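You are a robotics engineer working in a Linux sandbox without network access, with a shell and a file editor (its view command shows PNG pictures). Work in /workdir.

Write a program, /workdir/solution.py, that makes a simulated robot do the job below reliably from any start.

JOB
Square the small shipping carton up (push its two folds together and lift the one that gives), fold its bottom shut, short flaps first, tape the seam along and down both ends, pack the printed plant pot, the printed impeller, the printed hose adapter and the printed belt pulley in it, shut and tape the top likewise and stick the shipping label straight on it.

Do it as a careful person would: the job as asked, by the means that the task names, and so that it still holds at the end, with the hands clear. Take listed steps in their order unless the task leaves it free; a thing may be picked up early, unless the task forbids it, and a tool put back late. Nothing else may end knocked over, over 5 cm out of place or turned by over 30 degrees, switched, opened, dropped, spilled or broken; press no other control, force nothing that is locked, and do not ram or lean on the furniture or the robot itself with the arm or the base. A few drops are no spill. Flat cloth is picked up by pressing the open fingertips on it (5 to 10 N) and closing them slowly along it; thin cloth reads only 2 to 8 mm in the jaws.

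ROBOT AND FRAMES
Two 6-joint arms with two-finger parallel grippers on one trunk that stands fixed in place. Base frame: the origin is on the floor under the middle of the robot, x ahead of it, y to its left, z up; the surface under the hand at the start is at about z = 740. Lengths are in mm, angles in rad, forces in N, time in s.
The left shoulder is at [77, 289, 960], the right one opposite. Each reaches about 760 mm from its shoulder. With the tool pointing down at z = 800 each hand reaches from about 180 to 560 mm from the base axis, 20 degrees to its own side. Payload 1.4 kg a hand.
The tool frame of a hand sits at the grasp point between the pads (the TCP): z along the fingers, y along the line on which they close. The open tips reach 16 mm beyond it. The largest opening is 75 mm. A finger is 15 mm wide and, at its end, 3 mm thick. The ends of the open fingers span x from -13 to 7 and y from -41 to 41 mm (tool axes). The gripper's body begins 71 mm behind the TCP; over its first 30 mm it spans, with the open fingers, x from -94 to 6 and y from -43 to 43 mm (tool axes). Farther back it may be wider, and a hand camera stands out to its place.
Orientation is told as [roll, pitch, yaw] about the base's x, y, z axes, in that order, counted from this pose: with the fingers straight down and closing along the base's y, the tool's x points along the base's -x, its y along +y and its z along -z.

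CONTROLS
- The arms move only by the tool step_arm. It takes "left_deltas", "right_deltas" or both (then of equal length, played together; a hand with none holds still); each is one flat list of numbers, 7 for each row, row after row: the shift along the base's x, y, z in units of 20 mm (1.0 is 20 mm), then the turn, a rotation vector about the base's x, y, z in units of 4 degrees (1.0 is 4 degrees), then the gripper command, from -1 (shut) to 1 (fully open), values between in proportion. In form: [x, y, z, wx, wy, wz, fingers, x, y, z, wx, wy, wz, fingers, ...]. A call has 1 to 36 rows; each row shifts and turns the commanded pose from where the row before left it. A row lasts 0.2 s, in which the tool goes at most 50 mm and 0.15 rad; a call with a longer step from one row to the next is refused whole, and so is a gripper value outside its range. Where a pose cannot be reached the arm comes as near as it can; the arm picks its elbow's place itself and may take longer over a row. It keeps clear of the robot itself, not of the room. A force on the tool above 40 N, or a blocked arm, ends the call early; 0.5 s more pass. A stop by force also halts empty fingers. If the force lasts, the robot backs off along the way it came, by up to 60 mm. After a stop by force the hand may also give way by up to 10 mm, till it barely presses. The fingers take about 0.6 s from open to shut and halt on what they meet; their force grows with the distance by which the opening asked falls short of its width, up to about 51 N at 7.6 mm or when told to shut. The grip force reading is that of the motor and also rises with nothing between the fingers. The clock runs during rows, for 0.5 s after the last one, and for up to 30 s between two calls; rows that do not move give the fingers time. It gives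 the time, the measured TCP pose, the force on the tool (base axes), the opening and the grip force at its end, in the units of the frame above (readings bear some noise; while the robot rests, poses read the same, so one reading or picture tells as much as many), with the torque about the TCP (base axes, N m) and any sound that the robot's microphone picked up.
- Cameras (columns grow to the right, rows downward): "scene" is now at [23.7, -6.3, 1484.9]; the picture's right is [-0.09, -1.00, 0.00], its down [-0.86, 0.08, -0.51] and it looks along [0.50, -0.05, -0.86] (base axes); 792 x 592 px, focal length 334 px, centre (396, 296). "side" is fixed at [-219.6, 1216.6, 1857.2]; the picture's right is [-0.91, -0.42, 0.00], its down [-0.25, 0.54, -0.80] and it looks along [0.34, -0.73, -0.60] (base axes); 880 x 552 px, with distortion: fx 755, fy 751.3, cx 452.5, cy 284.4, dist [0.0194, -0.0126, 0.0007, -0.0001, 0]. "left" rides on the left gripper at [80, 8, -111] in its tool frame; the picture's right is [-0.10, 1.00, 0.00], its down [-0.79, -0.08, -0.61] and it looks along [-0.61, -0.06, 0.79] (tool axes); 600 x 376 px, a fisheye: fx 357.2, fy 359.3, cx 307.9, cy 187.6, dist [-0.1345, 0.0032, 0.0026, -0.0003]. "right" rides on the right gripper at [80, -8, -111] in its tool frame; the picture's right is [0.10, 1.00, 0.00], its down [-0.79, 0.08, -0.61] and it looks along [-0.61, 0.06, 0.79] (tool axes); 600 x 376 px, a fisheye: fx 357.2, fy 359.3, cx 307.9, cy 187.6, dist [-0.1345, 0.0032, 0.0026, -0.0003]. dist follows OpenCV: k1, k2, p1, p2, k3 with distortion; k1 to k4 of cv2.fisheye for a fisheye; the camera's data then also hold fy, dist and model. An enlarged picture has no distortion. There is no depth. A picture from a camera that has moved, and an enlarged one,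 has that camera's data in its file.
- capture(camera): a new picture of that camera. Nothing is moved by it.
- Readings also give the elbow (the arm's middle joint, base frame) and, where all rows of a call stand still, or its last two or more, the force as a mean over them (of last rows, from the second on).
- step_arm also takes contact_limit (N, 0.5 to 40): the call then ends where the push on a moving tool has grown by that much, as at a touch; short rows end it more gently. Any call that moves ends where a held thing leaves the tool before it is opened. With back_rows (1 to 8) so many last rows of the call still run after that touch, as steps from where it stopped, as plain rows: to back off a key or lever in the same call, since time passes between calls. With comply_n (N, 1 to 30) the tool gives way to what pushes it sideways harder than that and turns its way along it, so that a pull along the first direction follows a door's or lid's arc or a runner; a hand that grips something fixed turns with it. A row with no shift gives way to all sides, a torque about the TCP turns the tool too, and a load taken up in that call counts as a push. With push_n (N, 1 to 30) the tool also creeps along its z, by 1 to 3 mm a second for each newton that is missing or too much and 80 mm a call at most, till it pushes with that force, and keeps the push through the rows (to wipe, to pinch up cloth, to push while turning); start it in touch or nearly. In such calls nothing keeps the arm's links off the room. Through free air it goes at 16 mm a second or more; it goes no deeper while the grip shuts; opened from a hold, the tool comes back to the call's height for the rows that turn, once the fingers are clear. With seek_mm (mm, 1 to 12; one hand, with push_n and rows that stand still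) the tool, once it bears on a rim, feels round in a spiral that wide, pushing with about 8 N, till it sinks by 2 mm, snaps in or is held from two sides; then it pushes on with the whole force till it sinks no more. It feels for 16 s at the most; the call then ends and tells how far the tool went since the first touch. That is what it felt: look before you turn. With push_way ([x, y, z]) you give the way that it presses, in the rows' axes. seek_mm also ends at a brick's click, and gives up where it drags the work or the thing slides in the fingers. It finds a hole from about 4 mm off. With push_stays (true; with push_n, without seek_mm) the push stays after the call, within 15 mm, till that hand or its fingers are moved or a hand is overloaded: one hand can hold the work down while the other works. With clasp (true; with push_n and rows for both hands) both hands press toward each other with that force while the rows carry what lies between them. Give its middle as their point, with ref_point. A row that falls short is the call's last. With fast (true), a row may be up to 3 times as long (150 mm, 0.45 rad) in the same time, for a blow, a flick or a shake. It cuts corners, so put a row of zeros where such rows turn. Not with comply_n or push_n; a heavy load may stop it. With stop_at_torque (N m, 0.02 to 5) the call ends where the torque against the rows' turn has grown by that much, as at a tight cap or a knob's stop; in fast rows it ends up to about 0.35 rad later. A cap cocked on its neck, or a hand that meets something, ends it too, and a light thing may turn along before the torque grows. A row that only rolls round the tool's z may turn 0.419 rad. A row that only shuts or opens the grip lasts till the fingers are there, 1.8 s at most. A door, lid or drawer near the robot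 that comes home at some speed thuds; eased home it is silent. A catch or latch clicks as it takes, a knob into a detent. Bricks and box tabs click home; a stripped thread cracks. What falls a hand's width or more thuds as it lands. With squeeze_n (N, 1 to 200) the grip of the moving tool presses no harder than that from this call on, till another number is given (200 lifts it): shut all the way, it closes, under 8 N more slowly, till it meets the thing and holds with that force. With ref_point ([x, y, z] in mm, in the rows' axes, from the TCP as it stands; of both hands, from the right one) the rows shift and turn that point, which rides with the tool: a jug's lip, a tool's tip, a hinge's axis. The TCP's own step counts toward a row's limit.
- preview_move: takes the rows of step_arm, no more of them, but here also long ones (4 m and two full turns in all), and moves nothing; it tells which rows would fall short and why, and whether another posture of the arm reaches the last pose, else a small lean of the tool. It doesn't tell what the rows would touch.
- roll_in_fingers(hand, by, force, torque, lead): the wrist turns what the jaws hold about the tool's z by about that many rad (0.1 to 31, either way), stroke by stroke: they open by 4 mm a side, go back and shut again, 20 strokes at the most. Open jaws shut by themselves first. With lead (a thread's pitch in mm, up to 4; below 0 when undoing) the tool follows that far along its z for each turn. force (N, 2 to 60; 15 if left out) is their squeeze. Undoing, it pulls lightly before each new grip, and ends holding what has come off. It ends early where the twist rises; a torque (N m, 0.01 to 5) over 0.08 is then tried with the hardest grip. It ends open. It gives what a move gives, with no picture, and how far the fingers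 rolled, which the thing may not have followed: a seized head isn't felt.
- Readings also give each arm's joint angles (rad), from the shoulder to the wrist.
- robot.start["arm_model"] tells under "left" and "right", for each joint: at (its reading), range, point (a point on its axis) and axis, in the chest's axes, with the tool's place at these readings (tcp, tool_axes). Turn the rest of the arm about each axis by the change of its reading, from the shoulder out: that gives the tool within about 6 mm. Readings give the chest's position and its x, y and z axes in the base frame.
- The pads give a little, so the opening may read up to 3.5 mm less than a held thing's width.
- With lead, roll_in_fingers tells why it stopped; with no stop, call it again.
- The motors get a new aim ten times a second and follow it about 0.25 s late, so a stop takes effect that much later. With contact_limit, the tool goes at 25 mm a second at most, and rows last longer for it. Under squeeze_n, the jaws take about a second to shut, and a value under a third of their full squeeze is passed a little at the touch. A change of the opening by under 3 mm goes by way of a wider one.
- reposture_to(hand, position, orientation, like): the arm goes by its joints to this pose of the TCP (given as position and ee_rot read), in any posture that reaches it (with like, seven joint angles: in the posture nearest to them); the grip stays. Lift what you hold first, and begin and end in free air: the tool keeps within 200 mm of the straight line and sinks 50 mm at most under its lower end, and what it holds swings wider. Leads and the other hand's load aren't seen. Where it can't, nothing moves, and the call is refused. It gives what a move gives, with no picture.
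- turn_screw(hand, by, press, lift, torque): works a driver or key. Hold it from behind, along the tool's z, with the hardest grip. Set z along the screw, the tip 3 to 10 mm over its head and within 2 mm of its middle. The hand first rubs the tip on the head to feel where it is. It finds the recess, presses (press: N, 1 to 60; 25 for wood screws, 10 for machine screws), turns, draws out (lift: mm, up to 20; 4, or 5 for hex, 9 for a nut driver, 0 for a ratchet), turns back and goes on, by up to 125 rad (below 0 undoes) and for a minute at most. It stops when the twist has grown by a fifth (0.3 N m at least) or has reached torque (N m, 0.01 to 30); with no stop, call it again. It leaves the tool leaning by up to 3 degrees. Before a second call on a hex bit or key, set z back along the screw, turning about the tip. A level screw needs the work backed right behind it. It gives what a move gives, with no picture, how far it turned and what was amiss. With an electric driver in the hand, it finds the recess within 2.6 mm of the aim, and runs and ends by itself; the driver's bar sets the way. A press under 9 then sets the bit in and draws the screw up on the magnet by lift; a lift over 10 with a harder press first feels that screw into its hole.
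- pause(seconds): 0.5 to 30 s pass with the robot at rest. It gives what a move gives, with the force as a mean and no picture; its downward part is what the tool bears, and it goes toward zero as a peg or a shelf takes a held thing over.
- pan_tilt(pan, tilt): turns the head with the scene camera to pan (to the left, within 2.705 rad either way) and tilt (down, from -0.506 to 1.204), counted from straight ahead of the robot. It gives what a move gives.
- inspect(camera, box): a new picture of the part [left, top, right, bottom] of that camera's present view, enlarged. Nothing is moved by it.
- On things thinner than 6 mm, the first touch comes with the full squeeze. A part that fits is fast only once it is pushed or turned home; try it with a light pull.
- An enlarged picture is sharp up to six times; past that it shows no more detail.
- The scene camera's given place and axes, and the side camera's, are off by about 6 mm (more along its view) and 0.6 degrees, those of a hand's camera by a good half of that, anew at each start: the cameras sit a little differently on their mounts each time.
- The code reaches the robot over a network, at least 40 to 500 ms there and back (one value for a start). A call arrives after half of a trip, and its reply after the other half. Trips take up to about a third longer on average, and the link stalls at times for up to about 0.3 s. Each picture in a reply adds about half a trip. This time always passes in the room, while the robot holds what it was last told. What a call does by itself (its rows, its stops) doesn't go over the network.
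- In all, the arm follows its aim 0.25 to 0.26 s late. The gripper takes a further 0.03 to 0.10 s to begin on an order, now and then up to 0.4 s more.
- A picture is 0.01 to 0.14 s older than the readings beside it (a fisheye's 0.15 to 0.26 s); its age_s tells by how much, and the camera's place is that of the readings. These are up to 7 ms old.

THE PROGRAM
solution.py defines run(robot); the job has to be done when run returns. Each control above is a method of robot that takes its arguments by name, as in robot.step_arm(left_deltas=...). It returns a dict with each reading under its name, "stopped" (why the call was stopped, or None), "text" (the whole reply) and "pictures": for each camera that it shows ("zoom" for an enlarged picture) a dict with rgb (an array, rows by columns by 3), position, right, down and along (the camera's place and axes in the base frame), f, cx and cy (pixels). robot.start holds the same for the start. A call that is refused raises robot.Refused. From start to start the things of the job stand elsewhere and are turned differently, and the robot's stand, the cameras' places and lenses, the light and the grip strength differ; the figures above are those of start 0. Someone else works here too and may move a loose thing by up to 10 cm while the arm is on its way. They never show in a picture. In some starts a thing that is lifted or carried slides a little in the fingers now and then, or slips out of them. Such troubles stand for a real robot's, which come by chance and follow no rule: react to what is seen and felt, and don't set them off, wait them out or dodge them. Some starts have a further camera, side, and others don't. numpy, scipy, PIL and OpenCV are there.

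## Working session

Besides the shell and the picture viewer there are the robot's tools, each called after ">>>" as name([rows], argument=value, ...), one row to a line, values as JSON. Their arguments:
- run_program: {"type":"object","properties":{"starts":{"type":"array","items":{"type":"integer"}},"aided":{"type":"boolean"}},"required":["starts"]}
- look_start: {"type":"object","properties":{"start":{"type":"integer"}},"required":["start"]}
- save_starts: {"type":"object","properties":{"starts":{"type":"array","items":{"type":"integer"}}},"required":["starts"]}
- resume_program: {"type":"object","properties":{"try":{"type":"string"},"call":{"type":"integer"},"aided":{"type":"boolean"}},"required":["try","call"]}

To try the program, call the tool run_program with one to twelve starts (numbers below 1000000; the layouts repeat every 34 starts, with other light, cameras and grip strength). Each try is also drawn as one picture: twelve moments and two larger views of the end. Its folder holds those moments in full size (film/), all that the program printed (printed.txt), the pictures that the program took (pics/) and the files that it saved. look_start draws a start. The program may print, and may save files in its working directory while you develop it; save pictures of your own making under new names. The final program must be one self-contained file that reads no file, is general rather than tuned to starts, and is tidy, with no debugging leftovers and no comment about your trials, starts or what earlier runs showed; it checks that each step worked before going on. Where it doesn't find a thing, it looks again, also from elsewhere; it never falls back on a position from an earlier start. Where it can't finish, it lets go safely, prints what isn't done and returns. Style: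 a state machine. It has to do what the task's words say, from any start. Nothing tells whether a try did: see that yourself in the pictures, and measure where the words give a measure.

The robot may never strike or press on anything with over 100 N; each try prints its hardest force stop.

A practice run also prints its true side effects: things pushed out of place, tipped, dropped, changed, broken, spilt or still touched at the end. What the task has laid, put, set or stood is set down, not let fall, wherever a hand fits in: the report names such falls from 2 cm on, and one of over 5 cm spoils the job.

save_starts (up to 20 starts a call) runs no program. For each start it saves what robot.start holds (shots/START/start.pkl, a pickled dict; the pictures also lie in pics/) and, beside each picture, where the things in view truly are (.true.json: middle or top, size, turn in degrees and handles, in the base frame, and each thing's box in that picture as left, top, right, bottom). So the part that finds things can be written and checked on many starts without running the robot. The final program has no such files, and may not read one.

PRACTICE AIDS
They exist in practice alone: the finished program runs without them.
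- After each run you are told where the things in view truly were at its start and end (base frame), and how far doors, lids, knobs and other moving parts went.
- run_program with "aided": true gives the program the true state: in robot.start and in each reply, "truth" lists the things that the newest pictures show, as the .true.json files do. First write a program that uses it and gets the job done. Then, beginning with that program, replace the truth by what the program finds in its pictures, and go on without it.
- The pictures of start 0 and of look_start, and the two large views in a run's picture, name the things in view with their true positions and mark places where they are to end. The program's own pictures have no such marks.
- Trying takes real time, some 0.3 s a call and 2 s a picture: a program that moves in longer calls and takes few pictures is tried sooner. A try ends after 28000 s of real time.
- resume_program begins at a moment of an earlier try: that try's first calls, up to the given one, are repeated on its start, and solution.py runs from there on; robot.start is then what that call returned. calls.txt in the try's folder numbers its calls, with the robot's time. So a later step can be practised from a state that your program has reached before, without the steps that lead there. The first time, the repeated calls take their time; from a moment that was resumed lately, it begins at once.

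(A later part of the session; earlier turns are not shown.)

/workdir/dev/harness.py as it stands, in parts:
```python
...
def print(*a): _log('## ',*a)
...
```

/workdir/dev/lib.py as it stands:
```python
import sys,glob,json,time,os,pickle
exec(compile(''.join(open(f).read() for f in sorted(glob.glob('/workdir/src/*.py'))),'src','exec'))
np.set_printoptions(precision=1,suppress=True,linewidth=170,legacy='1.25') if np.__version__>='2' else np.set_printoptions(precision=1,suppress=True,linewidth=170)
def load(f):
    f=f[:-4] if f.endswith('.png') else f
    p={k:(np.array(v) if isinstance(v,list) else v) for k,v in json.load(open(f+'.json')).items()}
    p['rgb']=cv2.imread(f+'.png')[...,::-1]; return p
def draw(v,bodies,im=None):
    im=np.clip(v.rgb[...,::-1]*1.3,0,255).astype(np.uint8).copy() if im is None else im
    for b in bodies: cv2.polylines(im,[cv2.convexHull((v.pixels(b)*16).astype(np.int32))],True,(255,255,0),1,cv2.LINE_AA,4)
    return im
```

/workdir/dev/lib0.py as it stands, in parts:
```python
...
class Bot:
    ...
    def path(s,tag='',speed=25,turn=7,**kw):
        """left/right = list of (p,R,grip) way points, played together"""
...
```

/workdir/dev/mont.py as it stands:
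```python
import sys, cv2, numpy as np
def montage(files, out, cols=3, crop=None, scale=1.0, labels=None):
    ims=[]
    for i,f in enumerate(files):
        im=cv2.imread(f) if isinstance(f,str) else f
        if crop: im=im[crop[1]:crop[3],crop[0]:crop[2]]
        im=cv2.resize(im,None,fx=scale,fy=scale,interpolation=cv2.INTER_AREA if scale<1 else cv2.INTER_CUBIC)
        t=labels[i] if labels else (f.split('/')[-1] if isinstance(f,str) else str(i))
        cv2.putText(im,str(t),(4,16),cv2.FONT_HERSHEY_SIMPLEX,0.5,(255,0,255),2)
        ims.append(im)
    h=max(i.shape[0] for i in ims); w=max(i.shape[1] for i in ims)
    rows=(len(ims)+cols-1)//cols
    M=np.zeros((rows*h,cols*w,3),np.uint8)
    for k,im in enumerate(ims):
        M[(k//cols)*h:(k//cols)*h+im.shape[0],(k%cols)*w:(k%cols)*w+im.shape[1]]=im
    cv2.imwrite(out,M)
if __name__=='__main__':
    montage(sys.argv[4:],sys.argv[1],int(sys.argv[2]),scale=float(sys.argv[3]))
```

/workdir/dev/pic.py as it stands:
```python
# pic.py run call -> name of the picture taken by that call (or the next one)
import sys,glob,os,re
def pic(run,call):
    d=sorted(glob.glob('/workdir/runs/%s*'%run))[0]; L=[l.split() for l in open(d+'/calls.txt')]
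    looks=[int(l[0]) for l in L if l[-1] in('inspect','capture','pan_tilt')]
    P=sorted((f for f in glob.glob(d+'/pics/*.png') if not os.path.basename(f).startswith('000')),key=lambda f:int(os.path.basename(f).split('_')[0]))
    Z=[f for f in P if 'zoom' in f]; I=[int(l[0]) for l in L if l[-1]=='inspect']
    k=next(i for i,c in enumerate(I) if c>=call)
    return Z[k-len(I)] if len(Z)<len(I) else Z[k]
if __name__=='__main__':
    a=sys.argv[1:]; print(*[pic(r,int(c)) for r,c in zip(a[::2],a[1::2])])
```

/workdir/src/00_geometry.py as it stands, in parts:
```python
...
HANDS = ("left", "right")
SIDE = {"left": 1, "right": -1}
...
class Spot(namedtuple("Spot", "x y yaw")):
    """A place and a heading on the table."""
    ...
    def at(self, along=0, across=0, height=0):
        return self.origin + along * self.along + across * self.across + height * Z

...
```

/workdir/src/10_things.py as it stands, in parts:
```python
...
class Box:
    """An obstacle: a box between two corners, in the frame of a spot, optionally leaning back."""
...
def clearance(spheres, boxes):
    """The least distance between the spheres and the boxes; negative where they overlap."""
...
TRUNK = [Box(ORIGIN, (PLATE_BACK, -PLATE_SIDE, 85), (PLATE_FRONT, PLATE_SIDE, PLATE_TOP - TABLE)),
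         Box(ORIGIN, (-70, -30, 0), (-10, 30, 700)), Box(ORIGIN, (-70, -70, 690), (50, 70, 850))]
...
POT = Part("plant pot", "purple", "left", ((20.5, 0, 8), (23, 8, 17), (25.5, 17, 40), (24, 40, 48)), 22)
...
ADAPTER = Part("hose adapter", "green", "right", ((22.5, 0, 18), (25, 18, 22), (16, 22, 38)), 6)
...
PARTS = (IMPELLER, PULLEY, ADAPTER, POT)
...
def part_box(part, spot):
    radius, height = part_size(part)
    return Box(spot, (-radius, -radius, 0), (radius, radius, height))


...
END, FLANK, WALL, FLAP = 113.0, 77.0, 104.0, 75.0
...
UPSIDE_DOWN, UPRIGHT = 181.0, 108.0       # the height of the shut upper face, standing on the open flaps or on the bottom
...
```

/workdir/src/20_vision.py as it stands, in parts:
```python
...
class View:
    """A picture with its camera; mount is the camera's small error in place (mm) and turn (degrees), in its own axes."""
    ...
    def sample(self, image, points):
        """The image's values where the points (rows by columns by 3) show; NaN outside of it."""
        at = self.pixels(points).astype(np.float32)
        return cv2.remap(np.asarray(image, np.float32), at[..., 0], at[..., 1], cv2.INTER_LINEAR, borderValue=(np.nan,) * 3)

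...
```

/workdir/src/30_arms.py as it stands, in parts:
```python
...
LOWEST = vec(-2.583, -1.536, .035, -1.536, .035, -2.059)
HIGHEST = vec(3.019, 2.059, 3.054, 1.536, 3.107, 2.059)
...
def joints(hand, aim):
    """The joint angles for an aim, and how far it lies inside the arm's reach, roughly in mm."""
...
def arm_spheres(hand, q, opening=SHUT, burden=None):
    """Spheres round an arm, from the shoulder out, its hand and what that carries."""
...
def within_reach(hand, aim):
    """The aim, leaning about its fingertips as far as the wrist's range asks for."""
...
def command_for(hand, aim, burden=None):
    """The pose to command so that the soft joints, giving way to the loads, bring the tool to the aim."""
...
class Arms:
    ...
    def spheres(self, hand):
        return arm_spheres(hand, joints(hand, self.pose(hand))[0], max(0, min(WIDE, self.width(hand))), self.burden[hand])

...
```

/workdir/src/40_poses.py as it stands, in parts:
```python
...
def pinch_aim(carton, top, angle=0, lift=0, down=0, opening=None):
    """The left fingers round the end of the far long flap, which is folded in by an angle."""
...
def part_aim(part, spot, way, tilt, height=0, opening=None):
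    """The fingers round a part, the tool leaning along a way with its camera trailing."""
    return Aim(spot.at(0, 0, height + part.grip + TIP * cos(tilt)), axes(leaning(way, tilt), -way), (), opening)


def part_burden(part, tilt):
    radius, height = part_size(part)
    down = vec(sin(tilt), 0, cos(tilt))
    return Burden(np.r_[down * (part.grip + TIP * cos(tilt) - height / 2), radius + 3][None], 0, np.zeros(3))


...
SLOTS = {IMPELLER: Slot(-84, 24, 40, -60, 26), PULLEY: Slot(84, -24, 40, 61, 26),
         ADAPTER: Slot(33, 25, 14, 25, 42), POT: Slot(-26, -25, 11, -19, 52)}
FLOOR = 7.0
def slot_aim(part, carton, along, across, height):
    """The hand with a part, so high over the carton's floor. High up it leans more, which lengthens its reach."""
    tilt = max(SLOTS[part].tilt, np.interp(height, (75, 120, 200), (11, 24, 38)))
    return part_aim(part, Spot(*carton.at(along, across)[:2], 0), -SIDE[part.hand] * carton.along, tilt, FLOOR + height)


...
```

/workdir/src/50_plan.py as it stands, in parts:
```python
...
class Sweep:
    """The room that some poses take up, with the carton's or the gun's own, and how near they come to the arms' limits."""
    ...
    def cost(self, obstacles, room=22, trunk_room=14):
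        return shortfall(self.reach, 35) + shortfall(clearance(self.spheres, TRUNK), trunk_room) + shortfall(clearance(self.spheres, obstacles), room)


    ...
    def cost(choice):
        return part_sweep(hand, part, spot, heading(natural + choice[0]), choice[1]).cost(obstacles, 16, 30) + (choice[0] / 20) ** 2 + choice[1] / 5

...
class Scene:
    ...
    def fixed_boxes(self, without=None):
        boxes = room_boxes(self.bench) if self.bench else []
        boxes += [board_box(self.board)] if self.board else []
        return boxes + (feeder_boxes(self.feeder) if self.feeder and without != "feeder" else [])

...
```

```bash
cd /workdir && ./lg 118 start3 "== fetch_label" | cut -c1-160 | head -40; grep -n "def label_aim" -A12 src/40_poses.py; grep -n "LABEL\|feeder" src/10_things.py; grep -n "def find_label" -A22 src/20_vision.py
```

```text
=== /workdir/runs/118_start3
== fetch_label call 546
   > find_label #547 636,270,-145 | 636,269,815 y-54.0 t0
#548 1119s fetch_labe:866 tra |l 569,231,823 e5,5,1 F-1,2,-3 w36.1
#549 1120s fetch_labe:867 set |l 566,226,823 e5,4,1 F1,0,2 w36.1
#550 1122s fetch_labe:868 fet |l 601,242,816 e1,2,1 F-3,2,3 w36.1
#551 1123s fetch_labe:869 fin |l 601,242,815 e0,1,1 F-1,0,0 w0.0
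#552 1124s fetch_labe:871 fin |l 602,243,818 e2,2,3 F-1,0,1 w36.1
#553 1126s fetch_labe:872 fet |l 566,231,817 e1,5,-5 F4,-2,-5 w36.1
#554 1127s fetch_labe:866 tra |l 566,231,819 e2,5,-5 F4,-2,-6 w36.1
#555 1128s fetch_labe:867 set |l 565,227,822 e2,4,-5 F1,0,-1 w36.1
#556 1130s fetch_labe:868 fet |l 603,241,820 e-6,-2,2 F-13,0,6 w35.8
#557 1131s fetch_labe:869 fin |l 603,241,817 e-6,-2,-1 F-6,-3,1 w0.0
#558 1132s fetch_labe:871 fin |l 608,246,819 e-1,3,0 F-4,0,1 w36.1
#559 1134s fetch_labe:872 fet |l 567,230,818 e2,4,-6 F3,-1,-3 w36.1
#560 1135s fetch_labe:866 tra |l 566,231,819 e1,4,-6 F2,0,-3 w36.1
#561 1136s fetch_labe:867 set |l 566,227,826 e2,4,-4 F1,0,-2 w36.1
#562 1138s fetch_labe:868 fet |l 603,242,822 e-12,-4,2 F-16,-2,7 w35.8
#563 1139s fetch_labe:869 fin |l 615,252,821 e0,6,1 F-2,0,0 w0.0
#564 1140s fetch_labe:871 fin |l 617,252,823 e1,5,3 F-2,1,1 w35.8
#565 1142s fetch_labe:872 fet |l 566,231,821 e1,4,-4 F3,0,-3 w36.1
##  fetch_label: the label was not gripped
== recover call 565
#567 1146s draw_back:120 dra |l 559,230,865 e2,3,-3 F2,-1,-2 w36.1
#568 1150s let_go:101 tra |l 399,304,1216 e5,4,-4 F1,-1,0 w36.1
   > resync left 5,4,-4 -> 1,0,-2 time_s: 1151.5 left_position: [379.9, 300.1, 1221.9] left_ee
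#570 1152s let_go:101 tra |r 395,-303,1218 e1,-3,-2 F1,-2,-1 w55.7
   > resync right 1,-3,-2 -> 0,-1,-1 time_s: 1153.6 left_position: [379.9, 300.1, 1222.0] left_ee
#572 1154s let_go:107 tra |l 395,300,1218 e1,0,-2 F1,1,-1 w36.1 |r 394,-300,1219 e0,0,-1 F0,0,0 w55.7
== fetch_label call 572
   > find_label #573 642,272,-143 | 641,271,815 y-52.0 t0
#574 1161s fetch_labe:866 tra |l 570,228,824 e0,0,2 F-3,2,0 w36.1
#575 1163s fetch_labe:868 fet |l 610,244,818 e-1,0,3 F-6,1,5 w36.1
#576 1164s fetch_labe:869 fin |l 610,242,818 e-1,-2,3 F-1,-2,2 w0.0
#577 1165s fetch_labe:871 fin |l 611,243,819 e0,-1,4 F-1,0,2 w36.1
#578 1167s fetch_labe:872 fet |l 570,229,819 e0,1,-3 F3,0,-2 w36.1
#579 1168s fetch_labe:866 tra |l 571,229,820 e0,1,-4 F0,0,-3 w36.1
#580 1169s fetch_labe:867 set |l 570,228,824 e0,0,-3 F-3,3,4 w36.1
#581 1171s fetch_labe:868 fet |l 611,241,822 e-6,-5,4 F-12,-1,4 w35.8
#582 1172s fetch_labe:869 fin |l 611,241,818 e-7,-5,0 F-5,-1,3 w0.0
182:def label_aim(label, height, skew, tilt, depth=13, opening=None):
183-    """The left fingers above and below the label's free end, at an angle to its length; the label dips by the tilt."""
184-    way = heading(label.yaw + 180 + skew)
185-    tool = rot(label.across, tilt) @ axes(way, cross(Z, way))
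186-    return fingertip(label.at(LABEL_LENGTH / 2, 0, height) + depth * way, tool, opening)
187-
188-
189-def label_burden(skew):
190-    return Burden(np.r_[rot(Y, -skew) @ vec(0, 0, 45), 50][None], 0, np.zeros(3))
191-
192-
193-def smoothing_aim(label, along, height, force=0):
194-    """The right fingertips on the label's middle line."""
70:# The feeder's x points to the label's free end.
72:LABEL_LENGTH, LABEL_WIDTH, LABEL_HEIGHT, LABEL_AHEAD = 114.0, 76.0, 75.0, 26.0
73:LABEL = corners((-LABEL_LENGTH / 2, -LABEL_WIDTH / 2, 0), (LABEL_LENGTH / 2, LABEL_WIDTH / 2, 0))
76:def feeder_boxes(spot):
292:def find_label(view, bench):
293-    """The label on its dark feeder: its middle, with x towards its free end."""
294-    dark = view.colour("navy", "black") & (view.silhouette([work_top(bench, 80)]) > 0) & (view.seen > 0)
295-    speck = np.ones((int(view.focal[0] / 220) | 1,) * 2, np.uint8)
296-    dark = cv2.morphologyEx(dark.astype(np.uint8), cv2.MORPH_OPEN, speck)
297-    patches = cv2.findContours(cv2.morphologyEx(dark, cv2.MORPH_CLOSE, speck, iterations=3), cv2.RETR_EXTERNAL, cv2.CHAIN_APPROX_SIMPLE)[0]
298-    paper = cv2.morphologyEx((view.hsv[2] > .8).astype(np.uint8), cv2.MORPH_CLOSE, speck, iterations=3) > 0
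299-    label = LABEL + vec(LABEL_AHEAD, 0, LABEL_HEIGHT)
300-    for hull in sorted(map(cv2.convexHull, patches), key=cv2.contourArea, reverse=True)[:4]:
301-        feeder = cv2.fillConvexPoly(np.zeros(view.size, np.uint8), hull, 1) > 0
302-        match = Match(view, lambda v: [[Spot(*v).put(FEEDER)], [Spot(*v).put(label)]], view.evidence(feeder), view.evidence(paper))
303-        for middle in view.blobs(feeder, TABLE + 40, 12000):
304-            values = match.best([(*middle[:2], yaw) for yaw in range(-180, 180, 8)], (8, 8, 5))
305-            if match.quality(values) > .85 and match.spill(values) < .1:
306-                return Spot(*Spot(*values).at(LABEL_AHEAD)[:2], wrap(values[2]))
307-    return None
308-
309-
310-def refine_label(view, carton, label, height=1, dip=0):
311-    """The label's spot, seen against the carton's top, or None where it is not about there.
312-
313-    Its free end is so high over that top; from there it dips by an angle and sags further.
314-    """
```

```bash
cd /workdir && grep -n "find_label" runs/118_start3/log.txt; grep -n "^FEEDER\|def feeder_boxes" -A2 src/10_things.py; grep -n "SLOTS" -B3 -A14 src/40_poses.py; python3 - <<'E'
exec(open('/workdir/dev/lib.py').read())
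c=Spot(466,-9,90); s=SLOTS[POT]; b=part_burden(POT,s.tilt)
np.set_printoptions(precision=3)
for h in (200,160,120,100,75,50):
    a=slot_aim(POT,c,s.entry,0,h); q,sp=joints('left',a); w=within_reach('left',command_for('left',a,b)); print(h,a.tip,q,int(sp),joints('left',w)[0])
E
grep -n "" runs/118_start14/calls.txt | sed -n 370,376p
```

```text
6:   > find_label #8 636,269,-145 | 636,269,815 y-54.0 t0
578:   > find_label #547 636,270,-145 | 636,269,815 y-54.0 t0
606:   > find_label #573 642,272,-143 | 641,271,815 y-52.0 t0
633:   > find_label #598 681,302,34 | 643,273,815 y-52.0 t0
71:FEEDER = corners((-59, -60, 0), (59, 60, 75))
72-LABEL_LENGTH, LABEL_WIDTH, LABEL_HEIGHT, LABEL_AHEAD = 114.0, 76.0, 75.0, 26.0
73-LABEL = corners((-LABEL_LENGTH / 2, -LABEL_WIDTH / 2, 0), (LABEL_LENGTH / 2, LABEL_WIDTH / 2, 0))
--
76:def feeder_boxes(spot):
77-    return [Box(spot, (-59, -60, 0), (59, 60, 76)), Box(spot, (59, -39, 60), (84, 39, 78))]
78-
164-# Where each part goes in the carton, how far the tool leans so that the hand fits in, where the hand enters, and at
165-# what height it moves aside. The places are a little too far out: the hand then nudges the carton, and so is at its wall.
166-Slot = namedtuple("Slot", "along across tilt entry height")
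167:SLOTS = {IMPELLER: Slot(-84, 24, 40, -60, 26), PULLEY: Slot(84, -24, 40, 61, 26),
168-         ADAPTER: Slot(33, 25, 14, 25, 42), POT: Slot(-26, -25, 11, -19, 52)}
169-FLOOR = 7.0
170-
171-
172-def slot_aim(part, carton, along, across, height):
173-    """The hand with a part, so high over the carton's floor. High up it leans more, which lengthens its reach."""
174:    tilt = max(SLOTS[part].tilt, np.interp(height, (75, 120, 200), (11, 24, 38)))
175-    return part_aim(part, Spot(*carton.at(along, across)[:2], 0), -SIDE[part.hand] * carton.along, tilt, FLOOR + height)
176-
177-
178-def label_goal(carton):
179-    return Spot(*carton.at(0, -18)[:2], carton.yaw)
180-
181-
182-def label_aim(label, height, skew, tilt, depth=13, opening=None):
183-    """The left fingers above and below the label's free end, at an angle to its length; the label dips by the tilt."""
184-    way = heading(label.yaw + 180 + skew)
185-    tool = rot(label.across, tilt) @ axes(way, cross(Z, way))
186-    return fingertip(label.at(LABEL_LENGTH / 2, 0, height) + depth * way, tool, opening)
187-
188-
200 [466.    -37.851 969.   ] [ 0.57   0.801  0.752  1.189  1.026 -0.888] 16 [ 0.57   0.801  0.752  1.189  1.026 -0.888]
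160 [466.    -36.241 929.   ] [ 0.604  0.869  0.752  1.191  1.133 -0.893] 16 [ 0.604  0.869  0.752  1.191  1.133 -0.893]
120 [466.    -34.508 889.   ] [ 0.637  0.959  0.719  1.205  1.238 -0.89 ] 14 [ 0.637  0.959  0.719  1.205  1.238 -0.89 ]
100 [466.    -33.003 869.   ] [ 0.664  1.076  0.563  1.302  1.322 -0.882] 6 [ 0.664  1.076  0.563  1.302  1.322 -0.882]
75 [466.    -31.053 844.   ] [ 0.696  1.289  0.24   1.488  1.424 -0.865] -4 [ 0.696  1.289  0.24   1.488  1.424 -0.865]
50 [466.    -31.053 819.   ] [ 0.696  1.249  0.418  1.351  1.424 -0.865] 2 [ 0.696  1.249  0.418  1.351  1.424 -0.865]
370:370 753.9 s step_arm
371:371 754.8 s step_arm
372:372 755.0 s inspect
373:373 757.6 s step_arm
374:374 759.8 s pause
375:375 761.9 s step_arm
376:376 763.0 s step_arm
```

```bash
cd /workdir && grep -n "def part_aim" -A8 src/40_poses.py; grep -n "def standing_shape" -B12 -A14 src/10_things.py; python3 - <<'E'
exec(open('/workdir/dev/lib.py').read())
for part in (POT,ADAPTER):
  s=SLOTS[part]
  for x in (438,466,480):
    c=Spot(x,-9,90); o=''
    walls=[Box(c,(sg*END-2,-FLANK,0),(sg*END+2,FLANK,UPRIGHT)) for sg in(1,-1)]
    flaps=[Box(c,(sg*(END+4)-2,-FLANK,UPRIGHT),(sg*(END+4)+2,FLANK,UPRIGHT+FLAP)) for sg in(1,-1)]
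    for h,ac,al in ((120,0,s.entry),(75,0,s.entry),(s.height+8,0,s.entry),(s.height,s.across,s.along),(10,s.across,s.along)):
        o+=' h%d:'%h
        for tilt in (s.tilt,17,24):
            a=part_aim(part,Spot(*c.at(al,ac)[:2],0),-SIDE[part.hand]*c.along,tilt,FLOOR+h)
            q,sp=joints(part.hand,a); o+=' %d/%d'%(sp,clearance(arm_spheres(part.hand,q,50),walls+flaps))
    print(part.name,x,o)
E
```

```text
151:def part_aim(part, spot, way, tilt, height=0, opening=None):
152-    """The fingers round a part, the tool leaning along a way with its camera trailing."""
153-    return Aim(spot.at(0, 0, height + part.grip + TIP * cos(tilt)), axes(leaning(way, tilt), -way), (), opening)
154-
155-
156-def part_burden(part, tilt):
157-    radius, height = part_size(part)
158-    down = vec(sin(tilt), 0, cos(tilt))
159-    return Burden(np.r_[down * (part.grip + TIP * cos(tilt) - height / 2), radius + 3][None], 0, np.zeros(3))
101-def lying_shape(skew):
102-    """The carton on its long wall, with the end walls at an angle: 0 is flat and 90 is square."""
103-    top = vec(-150 * cos(skew), 0, max(150 * sin(skew) + 3, 11))
104-    low = corners((-END + 1, -TUBE, 0), (END - 1, TUBE, 0))[::2]
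105-    return np.vstack([low, low + top])
106-
107-
108-def tube_shape(skew):
109-    """The carton on an open end, with the end walls at an angle to the long ones."""
110-    return corners((-END, -FLANK, 0), (END, FLANK, 2 * TUBE)) @ vec(X, (cos(skew), sin(skew), 0), Z)
111-
112-
113:def standing_shape(top, flaps=()):
114-    """The walls, and the upper flaps (left, right, near, far) folded in by their angles."""
115-    bodies = [corners((-END, -FLANK, 0), (END, FLANK, top - 3))]
116-    for angle, out, hinge, width in zip(flaps, (X, -X, Y, -Y), (END - 3, END - 3, FLANK, FLANK), (71, 71, 110, 110)):
117-        edge = hinge * out + (top - 4) * Z + width * np.outer((1, -1), cross(Z, out))
118-        bodies.append(np.vstack([edge, edge + FLAP * (cos(angle) * Z - sin(angle) * out)]))
119-    return bodies
120-
121-
122-def room_boxes(bench):
123-    """The walls, the door beside the bench, and the next job's things beyond the yellow line."""
124-    return [Box(bench, (-900, -1200, -200), (700, -1010, 900)), Box(bench, (-900, -1200, -200), (-80, -905, 900)),
125-            Box(bench, (630, -1200, -200), (800, 900, 900)), Box(bench, (70, 40, 0), (300, 150, 45)),
126-            Box(bench, (50, 150, 0), (330, 700, 95)), Box(Spot(*bench.at(370, -220)[:2], bench.yaw), (0, -215, 0), (90, 215, 300), BOARD_LEAN)]
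127-
plant pot 438  h120: 1/46 17/48 36/31 h75: 16/20 32/10 51/-5 h60: 20/16 36/3 55/-7 h52: 35/11 53/9 73/0 h10: 44/8 62/9 82/0
plant pot 466  h120: -18/49 -3/46 14/31 h75: -4/22 11/10 29/-5 h60: 0/15 15/3 33/-7 h52: 15/11 32/9 51/0 h10: 24/8 41/9 60/0
plant pot 480  h120: -28/47 -13/41 3/31 h75: -14/15 0/10 18/-5 h60: -11/8 4/3 22/-7 h52: 5/11 21/9 40/0 h10: 13/8 30/9 49/0
hose adapter 438  h120: 22/35 30/36 48/19 h75: 36/14 44/8 62/-1 h50: 42/13 50/8 68/-1 h42: 19/7 27/12 45/6 h10: 24/5 32/9 51/2
hose adapter 466  h120: 1/35 8/36 26/19 h75: 14/14 22/8 40/-1 h50: 20/13 28/8 46/-1 h42: -2/8 5/12 22/6 h10: 2/5 10/9 27/2
hose adapter 480  h120: -9/36 -1/35 15/19 h75: 3/14 11/8 28/-1 h50: 9/13 17/8 34/-1 h42: -13/13 -6/12 10/6 h10: -8/10 -1/10 15/2
```

```bash
cd /workdir && grep -n "def pinch_aim" -A12 src/40_poses.py; python3 - <<'E'
exec(open('/workdir/dev/lib.py').read())
np.set_printoptions(precision=3)
c=Spot(447,-88,141)
for a,f in ((0,0),(40,5),(64,5),(70,5),(76,5),(60,3),(45,0),(39,0),(33,0)):
    aim=pinch_aim(c,181,a,0,f); q,sp=joints('left',aim); w=within_reach('left',command_for('left',aim)); print(a,aim.tip,q,int(sp),joints('left',w)[0],int(Sweep([('left',aim)]).cost([])))
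print(LOWEST,HIGHEST)
E
grep -h "can't take" runs/1[01]*/log.txt | sort | uniq -c; grep -l "can't take" runs/*/log.txt; ./lg 118 start11 "== turn_over" | cut -c1-210 | head -24;  ./lg 118 start11 "== stick_label" | cut -c1-210 | head -24
```

```text
97:def pinch_aim(carton, top, angle=0, lift=0, down=0, opening=None):
98-    """The left fingers round the end of the far long flap, which is folded in by an angle."""
99-    t, n = carton.along, carton.across
100-    up_the_flap = cos(angle) * Z - sin(angle) * n
101-    tool = axes(-sin(62) * t - cos(62) * up_the_flap, cos(62) * t - sin(62) * up_the_flap)
102-    aim = Aim(carton.at(80, 74.5, top - 4 + lift) + 50 * up_the_flap, tool, (), opening)
103-    return aim.pushing(-down * Z, carton.at(30))
104-
105-
106-def near_flap_aim(carton, top, angle, gap=0, force=0):
107-    n = carton.across
108-    up_the_flap, off_the_flap = cos(angle) * Z + sin(angle) * n, sin(angle) * Z - cos(angle) * n
109-    point = carton.at(-35, -74.5, top - 4) + np.interp(angle, (0, 20, 40, 90), (56, 58, 64, 58)) * up_the_flap + (4 + gap) * off_the_flap
0 [442.692  11.352 959.488] [ 0.632  0.092  2.145 -0.177  1.528 -0.023] 181 [ 0.632  0.092  2.145 -0.177  1.528 -0.023] 0
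40 [425.504  -9.872 949.548] [ 0.943  0.211  2.199 -0.404  2.118 -0.523] 171 [ 0.943  0.241  2.226 -0.29   2.101 -0.535] 0
64 [418.659 -18.325 935.626] [ 1.056  0.417  2.244 -0.79   2.369 -0.947] 147 [ 1.056  0.447  2.267 -0.687  2.349 -0.95 ] 0
70 [417.565 -19.676 931.532] [ 1.073  0.486  2.251 -0.923  2.412 -1.077] 122 [ 1.073  0.515  2.273 -0.821  2.395 -1.079] 0
76 [416.747 -20.686 927.279] [ 1.086  0.562  2.254 -1.067  2.445 -1.217] 93 [ 1.086  0.592  2.275 -0.967  2.432 -1.219] 0
60 [419.535 -17.243 938.244] [ 1.042  0.375  2.237 -0.71   2.336 -0.865] 154 [ 1.042  0.393  2.252 -0.647  2.323 -0.868] 0
45 [423.784 -11.996 947.044] [ 0.972  0.245  2.209 -0.466  2.179 -0.6  ] 169 [ 0.972  0.245  2.209 -0.466  2.179 -0.6  ] 0
39 [425.864  -9.427 950.02 ] [ 0.936  0.204  2.197 -0.393  2.105 -0.508] 171 [ 0.936  0.204  2.197 -0.393  2.105 -0.508] 0
33 [428.129  -6.631 952.634] [ 0.897  0.17   2.186 -0.332  2.025 -0.423] 173 [ 0.897  0.17   2.186 -0.332  2.025 -0.423] 0
[-2.583 -1.536  0.035 -1.536  0.035 -2.059] [3.019 2.059 3.054 1.536 3.107 2.059]
      2    ! left hand out of reach, approached as far as the arm can: row 1 (row 1: the arm can't take that pose from this posture; short by 0.0 mm and 0.052 rad)
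runs/077_start22/log.txt
runs/081_start9/log.txt
runs/087_start5/log.txt
runs/109_start17/log.txt
runs/118_start17/log.txt
=== /workdir/runs/118_start11
== turn_over call 200
   > fit_carton #201 472,-89,142 [] q0.94 | C 415,-144,866 y-41.0 t90 in 465,-86,911 bb=90 fb=90 lb=102 rb=103 rw=87
   > find_posture #201 upside down
   > fit_carton #202 468,-90,140 [] q0.97 | C 415,-144,866 y-41.0 t90 in 465,-86,911 bb=90 fb=90 lb=102 rb=103 rw=87
#203 506s slide:357 tra |l 402,-30,956 e1,3,0 F-6,6,-2 w0.0 |r 535,-152,958 e0,-5,2 F0,-1,-1 w0.0
   > fit_carton #204 469,-89,139 [] q0.98 | C 415,-144,866 y-41.0 t90 in 465,-86,911 bb=90 bw=92 fb=90 ft=0 lb=102 lt=0 lw=87 rb=103 rw=87
#205 510s slide:359 tou |l 406,-35,928 e5,-1,15 F5,-5,8 w0.0 |r 538,-152,922 e2,-6,9 F8,3,5 w0.0
#206 511s slide:359 tou |l 406,-35,928 e5,-2,10 F-4,5,0 w0.0 |r 537,-151,921 e2,-5,10 F1,0,4 w0.0
#207 517s slide:365 sli |l 397,86,925 e-3,-2,-3 F1,-4,6 w0.0 |r 397,-89,921 e-3,-1,-1 F-2,-3,3 w0.0
#208 520s slide:367 sli |l 400,90,955 e0,2,-6 F-1,0,-2 w0.0 |r 400,-92,958 e0,-4,-3 F-1,0,-3 w0.0
#209 523s slide:368 tra |l 396,301,1216 e2,1,-4 F3,-2,5 w0.0 |r 396,-305,1218 e2,-5,-2 F2,1,6 w0.0
== turn_over call 209
   > fit_carton #210 398,-9,95 [] q0.96 | C 317,-14,866 y-84.0 t90 in 394,-6,911 bb=90 fb=90 lb=102 lw=87 rb=103 rw=87
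   > find_posture #210 upside down
   > fit_carton #211 392,-8,96 [] q0.97 | C 317,-14,866 y-84.0 t90 in 394,-6,911 bb=90 fb=90 lb=102 lw=87 rb=103 rw=87
#212 529s clasp:470 tra |l 371,133,885 e3,4,-1 F0,0,1 w62.0 |r 393,-150,889 e1,-5,3 F0,0,0 w62.4
   > fit_carton #213 392,-8,96 [] q0.97 | C 317,-14,866 y-84.0 t90 in 394,-6,911 bb=90 bw=92 fb=90 lb=102 lt=0 lw=87 rb=103 rt=0 rw=87
#214 531s clasp:472 cla |l 369,130,859 e1,3,-2 F0,1,5 w62.0 |r 391,-148,862 e-1,-6,1 F-2,-1,4 w62.4
#215 533s clasp:474 cla |l 365,104,862 e-3,0,1 F0,6,3 w62.0 |r 386,-122,864 e-6,-2,3 F-1,-5,1 w62.4
#216 540s carry_cart:492 car |l 390,111,861 e-4,-3,0 F-5,2,2 w62.0 |r 396,-117,863 e2,-4,2 F-3,-2,0 w62.6
#217 542s carry_cart:493 car |l 389,113,827 e-5,-1,3 F-6,2,3 w62.0 |r 402,-115,842 e8,-1,18 F-1,-3,6 w62.4
#218 545s unclasp:498 unc |l 393,143,835 e-1,1,-3 F0,-1,-1 w62.0 |r 394,-146,839 e0,-4,1 F-1,0,-2 w62.4
#219 551s unclasp:499 tra |l 395,302,1214 e1,2,-6 F0,1,-2 w62.0 |r 395,-305,1218 e1,-5,-2 F1,0,-1 w62.4
=== /workdir/runs/118_start11
== stick_label call 529
   > fit_carton #530 454,-87,133 [] q0.98 | C 509,-32,792 y-47.0 t90 in 453,-84,748 bb=90 bt=90 fb=90 ft=90 lb=89 lt=94 lw=87
   ! stopped in row 29 (left hand): the arm was blocked (hand on something outside); the commanded pose is now the measured one
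#531 1255s stick_labe:890 tra |l 373,-4,854 e0,0,0 F-5,6,0 w4.2
##  stick_label: the move ended early: stopped in row 29 (left hand): the arm was blocked (hand on something outside); the commanded pose is now the measured one
== recover call 531
#533 1259s draw_back:120 dra |l 359,10,857 e-10,6,-45 F8,-6,-17 w6.6
#534 1261s let_go:101 tra |r 394,-299,1220 e0,1,0 F1,1,1 w55.8
   > resync right 0,1,0 -> 0,0,0 time_s: 1262.3 left_position: [351.5, 21.8, 864.6] left_ee_r
#536 1266s let_go:101 tra |l 401,291,1230 e7,-9,10 F0,-2,-4 w0.2
   > resync left 7,-9,10 -> 0,0,0 time_s: 1268.0 left_position: [378.6, 299.8, 1224.3] left_ee
#538 1269s let_go:107 tra |l 394,300,1220 e0,0,0 F1,-2,2 w0.2 |r 394,-300,1219 e0,0,0 F0,1,2 w55.8
== stick_label call 538
   > fit_carton #539 472,-199,122 [] q0.99 | C 536,-155,792 y-58.0 t90 in 471,-196,748 bt=90 bw=92 ft=90 lt=94 rt=90
   > fit_carton #539 471,-198,123 [] q0.99 | C 536,-155,792 y-58.0 t90 in 471,-196,748 bt=90 bw=92 ft=90 lt=94 rt=90
#540 1277s stick_labe:890 tra |l 402,-142,936 e3,1,3 F0,0,2 w0.2
   > fit_carton #541 474,-202,122 [] q0.81 | C 536,-155,792 y-58.0 t90 in 471,-196,748 bb=90 bt=90 bw=92 fb=90 ft=90 lb=89 lt=94 lw=87 rt=90
   > fit_carton #541 474,-202,122 [] q0.81 | C 536,-155,792 y-58.0 t90 in 471,-196,748 bb=90 bt=90 bw=92 fb=90 ft=90 lb=89 lt=94 lw=87 rt=90
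   > refine_label #542 [ 422.2 -165.1  109.8] from [ 426.  -178.6  122.3] | 427,-163,906 y-161.0 t24 C 536,-155,792 y-58.0 t90 in 471,-196,748 bb=90 bt=90 bw=92 fb=90 ft=90 lb=89 lt=94 lw=87
#543 1281s stick_labe:898 sti |l 430,-190,950 e0,1,2 F-7,8,-1 w0.2
#544 1286s stick_labe:899 sti |l 430,-193,870 e0,-2,3 F-1,0,1 w0.2
   > refine_label #545 [ 456.3 -206.2  122.2] from [ 456.6 -208.6  122.3] | 461,-212,859 y-149.0 t7 C 536,-155,792 y-58.0 t90 in 471,-196,748 bb=90 bt=90 bw=92 fb=90 ft=90 lb=89 lt=94 lw=87 
#546 1290s stick_labe:903 tra |r 477,-238,890 e1,0,2 F-8,1,-1 w0.0
```

```bash
cd /workdir && grep -n "forearm on" -B12 -A14 runs/118_start11/log.txt | cut -d- -f2- | cut -c1-190 | head -34; grep -n "== fetch_label" -A12 runs/118_start11/log.txt | cut -c1-170; cat > dev/snap.py <<'E'
# snap(run_dir, name) -> job with a dummy robot
exec(open('/workdir/dev/lib.py').read())
class _Un(pickle.Unpickler):
    def persistent_load(s,k): return None if k=='robot' else globals()[k[6:]] if k[0]=='c' else next(p for p in PARTS if p.name==k[5:])
def snap(d,call): return _Un(open(glob.glob('/workdir/runs/%s/snap_%03d_*.pkl'%(d,call))[0],'rb')).load()[0]
E
```

```text
#219 551s unclasp:499 tra |l 395,302,1214 e1,2,-6 F0,1,-2 w62.0 |r 395,-305,1218 e1,-5,-2 F1,0,-1 w62.4
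== turn_over call 219
   > fit_carton #220 365,1,88 [] q0.95 | C 407,3,895 y-92.0 t180 in 452,2,819 ft=0 lt=0 lw=87 rw=87
   > find_posture #220 lying
   > fit_carton #221 408,2,89 [] q0.95 | C 407,3,895 y-92.0 t180 in 452,2,819 ft=0 lt=0 lw=87 rw=87
   > fit_carton #221 408,2,89 [] q0.95 | C 407,3,895 y-92.0 t180 in 452,2,819 ft=0 lt=0 lw=87 rw=87
#222 559s clasp:470 tra |l 396,142,855 e2,3,0 F0,1,2 w62.0 |r 390,-142,857 e2,-7,2 F3,-1,-5 w62.4
   > fit_carton #223 408,2,89 [] q0.96 | C 407,3,895 y-92.0 t180 in 452,2,819 bb=90 fb=90 ft=0 lb=100 lt=0 lw=87 rb=101 rt=0 rw=87
#224 561s clasp:472 cla |l 394,140,829 e1,3,-1 F-2,0,6 w62.0 |r 389,-139,832 e0,-6,2 F-1,-1,2 w62.4
#225 563s clasp:474 cla |l 390,114,832 e-4,-1,2 F-2,4,2 w62.0 |r 382,-112,834 e-6,-2,4 F0,-6,5 w62.4
#226 570s carry_cart:492 car |l 412,111,845 e-1,-2,1 F-8,0,3 w62.0 |r 413,-114,848 e0,0,4 F-8,0,2 w62.4
#227 572s carry_cart:493 car |l 412,112,825 e-1,-2,18 F-8,0,9 w62.0 |r 415,-113,824 e2,0,17 F-5,-2,4 w62.4
253:   ! stopped in row 6 (left hand): the arm was blocked (forearm on something outside); the commanded pose is now the measured one
#228 574s unclasp:498 unc |l 417,134,826 e0,0,0 F0,-1,-1 w62.0 |r 413,-138,817 e0,0,0 F2,-1,0 w62.4
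255:##  turn_over: the move ended early: stopped in row 6 (left hand): the arm was blocked (forearm on something outside); the commanded pose is now the measured one
== recover call 228
#230 579s draw_back:120 dra |l 418,143,872 e-1,0,-3 F1,-1,-2 w62.0
#231 581s draw_back:120 dra |r 414,-144,865 e-1,2,-2 F2,-1,-2 w62.4
#232 587s let_go:101 tra |l 394,301,1219 e1,1,-1 F-2,2,-4 w62.0
   > resync left 1,1,-1 -> 0,0,-2 time_s: 588.4 left_position: [378.6, 299.8, 1222.4] left_ee_
#234 594s let_go:101 tra |r 394,-299,1218 e1,1,-2 F0,-1,-2 w62.4
   > resync right 1,1,-2 -> 0,0,-1 time_s: 595.7 left_position: [378.6, 299.7, 1222.7] left_ee_
#236 597s let_go:107 tra |l 394,301,1219 e0,1,-1 F-2,-1,-6 w62.0 |r 394,-300,1219 e0,0,0 F-1,0,-2 w62.4
== turn_over call 236
   > fit_carton #237 403,1,89 [] q0.96 | C 475,1,792 y-93.0 t90 in 398,5,748 bt=1 lt=0 rt=0
   > find_posture #237 open
   > fit_carton #238 397,0,88 [] q0.95 | C 475,1,792 y-93.0 t90 in 398,5,748 lt=0 rt=0
== spread_long_flaps call 238
   > fit_carton #239 398,0,88 [6.  0.2] q0.98 | C 475,1,792 y-93.0 t90 in 398,5,748 lt=0 rt=0
561:== fetch_label call 522
562-   > find_label #523 542,257,-136 | 542,257,815 y-45.0 t0
563-#524 1235s fetch_labe:866 tra |l 476,203,824 e0,-2,2 F-1,2,-2 w36.0
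564-#525 1236s fetch_labe:867 set |l 476,205,822 e0,-1,1 F0,0,2 w36.0
565-#526 1238s fetch_labe:868 fet |l 514,227,815 e0,0,2 F-4,0,4 w36.0
566-#527 1240s fetch_labe:869 fin |l 516,227,820 e1,0,6 F-2,0,1 w4.0
567-#528 1245s fetch_labe:875 fet |l 452,176,853 e-1,9,-47 F6,0,-20 w3.4
568-#529 1247s fetch_labe:877 fet |l 448,168,870 e-5,2,-75 F4,-3,-21 w3.2
569-== stick_label call 529
570-   > fit_carton #530 454,-87,133 [] q0.98 | C 509,-32,792 y-47.0 t90 in 453,-84,748 bb=90 bt=90 fb=90 ft=90 lb=89 lt=94 lw=87
571-   ! stopped in row 29 (left hand): the arm was blocked (hand on something outside); the commanded pose is now the measured one
572-#531 1255s stick_labe:890 tra |l 373,-4,854 e0,0,0 F-5,6,0 w4.2
573-##  stick_label: the move ended early: stopped in row 29 (left hand): the arm was blocked (hand on something outside); the commanded pose is now the measured one
```

```bash
cd /workdir && ls runs/118_start11/film; python3 dev/mont.py view/a.png 2 0.8 $(python3 dev/pic.py 118_start11 523 118_start11 530 118_start11 539 118_start11 560)
```

```text
00_0s.png
01_42s.png
02_76s.png
03_131s.png
04_221s.png
05_348s.png
06_575s.png
07_696s.png
08_801s.png
09_961s.png
10_1134s.png
11_1342s.png
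```

View /workdir/view/a.png

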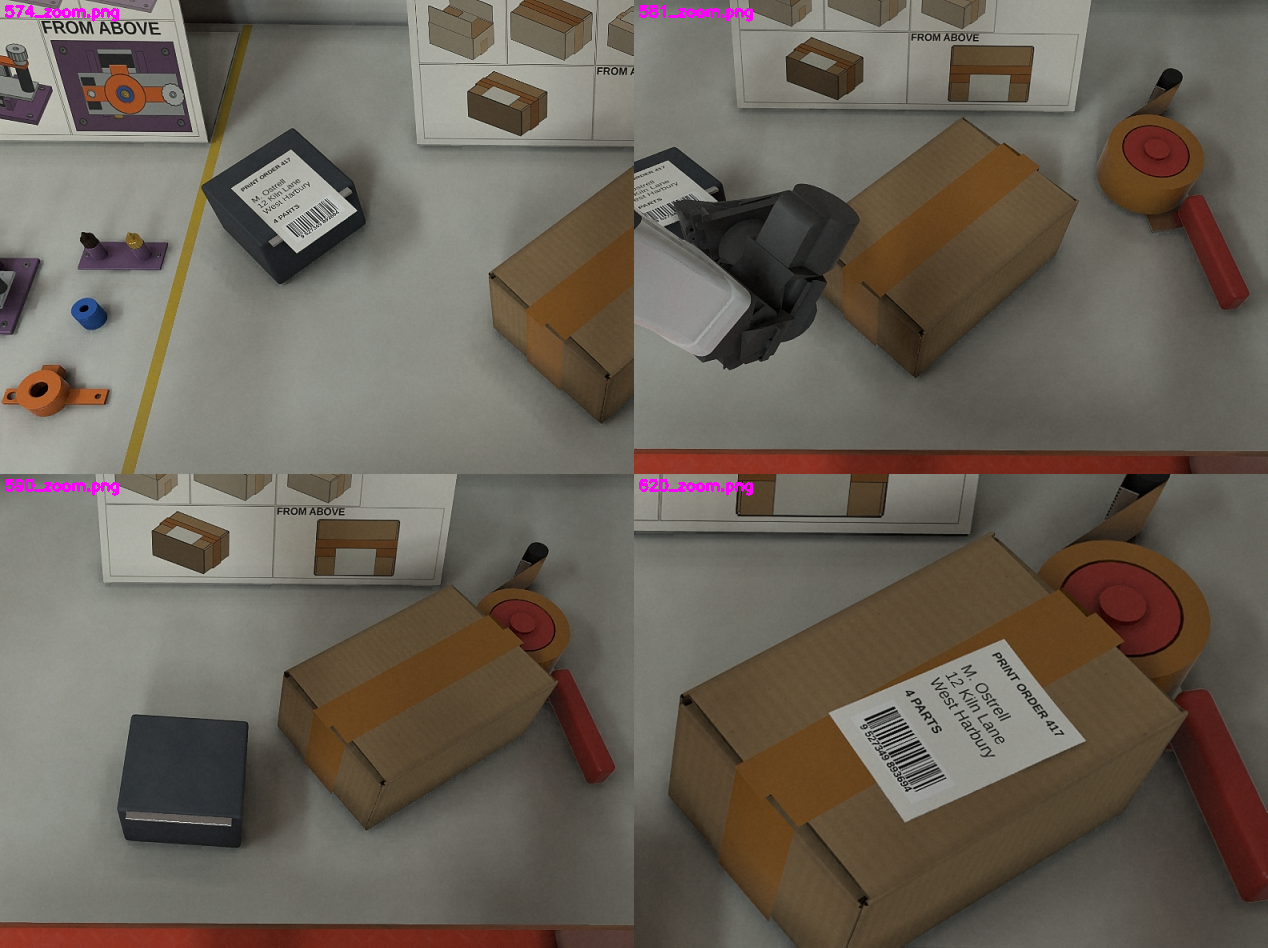

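```bash
cd /workdir && grep -h "fetch_labe:869" runs/118*/log.txt runs/111*/log.txt runs/087*/log.txt | cut -c1-100; grep -n "def clasp_aim" -B6 -A16 src/40_poses.py; python3 - <<'E'
exec(open('/workdir/dev/snap.py').read())
sys.path.insert(0,'/workdir/dev'); from pic import pic
j=snap('118_start11',228)
f=pic('118_start11',539); p=load(f); v=View(p,j.eyes.mount); print(p['rgb'].shape)
g=np.stack(np.meshgrid(np.arange(120.,-80,-.25),np.arange(480.,280,-.25),[815.]),-1)[:,:,0][...,[1,0,2]]
cv2.imwrite('view/a.png',np.nan_to_num(v.sample(v.rgb,g))[...,::-1]*1.6)
for h in HANDS:
    s=j.arms.spheres(h); print(h,j.arms.reading[h+'_joint angles'],'lowest',np.sort(s[:,2]-s[:,3])[:3],np.argsort(s[:,2]-s[:,3])[:3], [(p.name,int(clearance(s,[part_box(p,a)]))) for p,a in j.scene.parts.items()], clearance(s,j.scene.fixed_boxes()), clearance(s,TRUNK))
    print(s[:14])
print(j.scene.parts.values())
E
```

```text
#570 1100s fetch_labe:869 fin |l 612,277,823 e2,0,10 F0,-1,1 w3.4
#527 1240s fetch_labe:869 fin |l 516,227,820 e1,0,6 F-2,0,1 w4.0
#551 1123s fetch_labe:869 fin |l 601,242,815 e0,1,1 F-1,0,0 w0.0
#557 1131s fetch_labe:869 fin |l 603,241,817 e-6,-2,-1 F-6,-3,1 w0.0
#563 1139s fetch_labe:869 fin |l 615,252,821 e0,6,1 F-2,0,0 w0.0
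#576 1164s fetch_labe:869 fin |l 610,242,818 e-1,-2,3 F-1,-2,2 w0.0
#582 1172s fetch_labe:869 fin |l 611,241,818 e-7,-5,0 F-5,-1,3 w0.0
#588 1181s fetch_labe:869 fin |l 625,248,823 e1,-1,5 F-1,0,1 w0.0
#553 1039s fetch_labe:869 fin |l 656,216,816 e0,0,5 F1,-1,0 w0.3
#582 1204s fetch_labe:869 fin |l 591,138,827 e2,1,13 F-2,0,2 w0.2
#531 1127s fetch_labe:869 fin |l 540,245,820 e-3,-1,5 F-1,1,2 w0.1
#537 1136s fetch_labe:869 fin |l 546,248,815 e-3,-2,-2 F-1,0,1 w3.8
54-
55-def by_end_wall(hand, carton):
56-    """The spot at which a carton that stood square on would have its end wall, on a hand's side, in the same place."""
57-    return carton.turned(SQUARE_ON - carton.yaw, carton.at(SIDE[hand] * END))
58-
59-
60:def clasp_aim(hand, carton, quarter, share, lift=0, gap=0, force=0):
61-    """The fingertips on an end wall, part of the way through a quarter turn."""
62-    inward, turn = -SIDE[hand] * carton.along, rot(carton.along, 90 * share)
63-    tool = axes(cos(58) * leaning(carton.across, 65 - 90 * share) + sin(58) * inward, inward)
64-    height = quarter.beyond * sin(90 * share) + quarter.below * cos(90 * share) + lift
65-    point = carton.at(SIDE[hand] * (END + gap), 0, height) + turn @ (quarter.axle[0] * carton.across + quarter.axle[1] * Z)
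66-    return fingertip(point, tool, 62).pushing(force * inward)
67-
68-
69-def slide_aim(hand, carton, height):
70-    """The shut fingertips on the squared carton's upper side, to slide it about."""
71-    return from_above(hand, carton.at(SIDE[hand] * 88, 0, height), 32)
72-
73-
74-def short_flap_aim(hand, carton, top, angle, gap=0, force=0, radius=50):
75-    out = SIDE[hand] * carton.along
76-    up_the_flap, off_the_flap = cos(angle) * Z - sin(angle) * out, cos(angle) * out + sin(angle) * Z
(592, 792, 3)
left [-0.033, 0.911, 0.0, 1.663, 1.011, 0.569, 1.531] lowest [772.1 784.6 791.7] [37 22 36] [('impeller', 26), ('belt pulley', 505), ('plant pot', 41), ('hose adapter', 582)] 8.694187919526211 63.33485588801091
[[ 121.7  302.1  992.3   36. ]
 [ 163.4  303.5 1024.7   36. ]
 [ 205.1  304.9 1057.    36. ]
 [ 246.9  306.2 1089.3   40. ]
 [ 288.6  307.6 1121.7   42. ]
 [ 366.   310.2 1111.7   38. ]
 [ 386.9  310.9 1078.8   38. ]
 [ 407.8  311.6 1045.8   38. ]
 [ 428.7  312.3 1012.9   38. ]
 [ 449.6  313.   980.    38. ]
 [ 470.5  313.7  947.1   38. ]
 [ 454.7  313.2  913.7   40. ]
 [ 438.8  312.7  880.2   33. ]
 [ 484.   314.2  858.8   34. ]]
right [-0.042, 0.951, 0.0, 1.639, 1.051, 0.578, 1.499] lowest [762.6 775.4 781.9] [32 23 31] [('impeller', 428), ('belt pulley', 97), ('plant pot', 423), ('hose adapter', 150)] 172.39938266582016 61.61098621646818
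[[ 123.  -302.7  990.6   36. ]
 [ 165.9 -304.5 1021.2   36. ]
 [ 208.9 -306.4 1051.8   36. ]
 [ 251.9 -308.2 1082.4   40. ]
 [ 294.9 -310.1 1113.1   42. ]
 [ 372.1 -313.4 1101.9   38. ]
 [ 392.5 -314.3 1068.7   38. ]
 [ 412.9 -315.1 1035.4   38. ]
 [ 433.3 -316.  1002.2   38. ]
 [ 453.7 -316.9  969.    38. ]
 [ 474.2 -317.7  935.8   38. ]
 [ 456.3 -317.   903.3   40. ]
 [ 438.5 -316.2  870.9   33. ]
 [ 482.3 -318.1  846.8   34. ]]
dict_values([Spot(x=425.788255470378, y=314.63418776874266, yaw=0), Spot(x=325.9206713149325, y=-386.70699010636713, yaw=0), Spot(x=316.70993235140986, y=306.14510336965, yaw=0), Spot(x=318.07556345165546, y=-467.9788518166983, yaw=0)])[ WARN:0@0.327] global loadsave.cpp:1063 imwrite_ Unsupported depth image for selected encoder is fallbacked to CV_8U.
```

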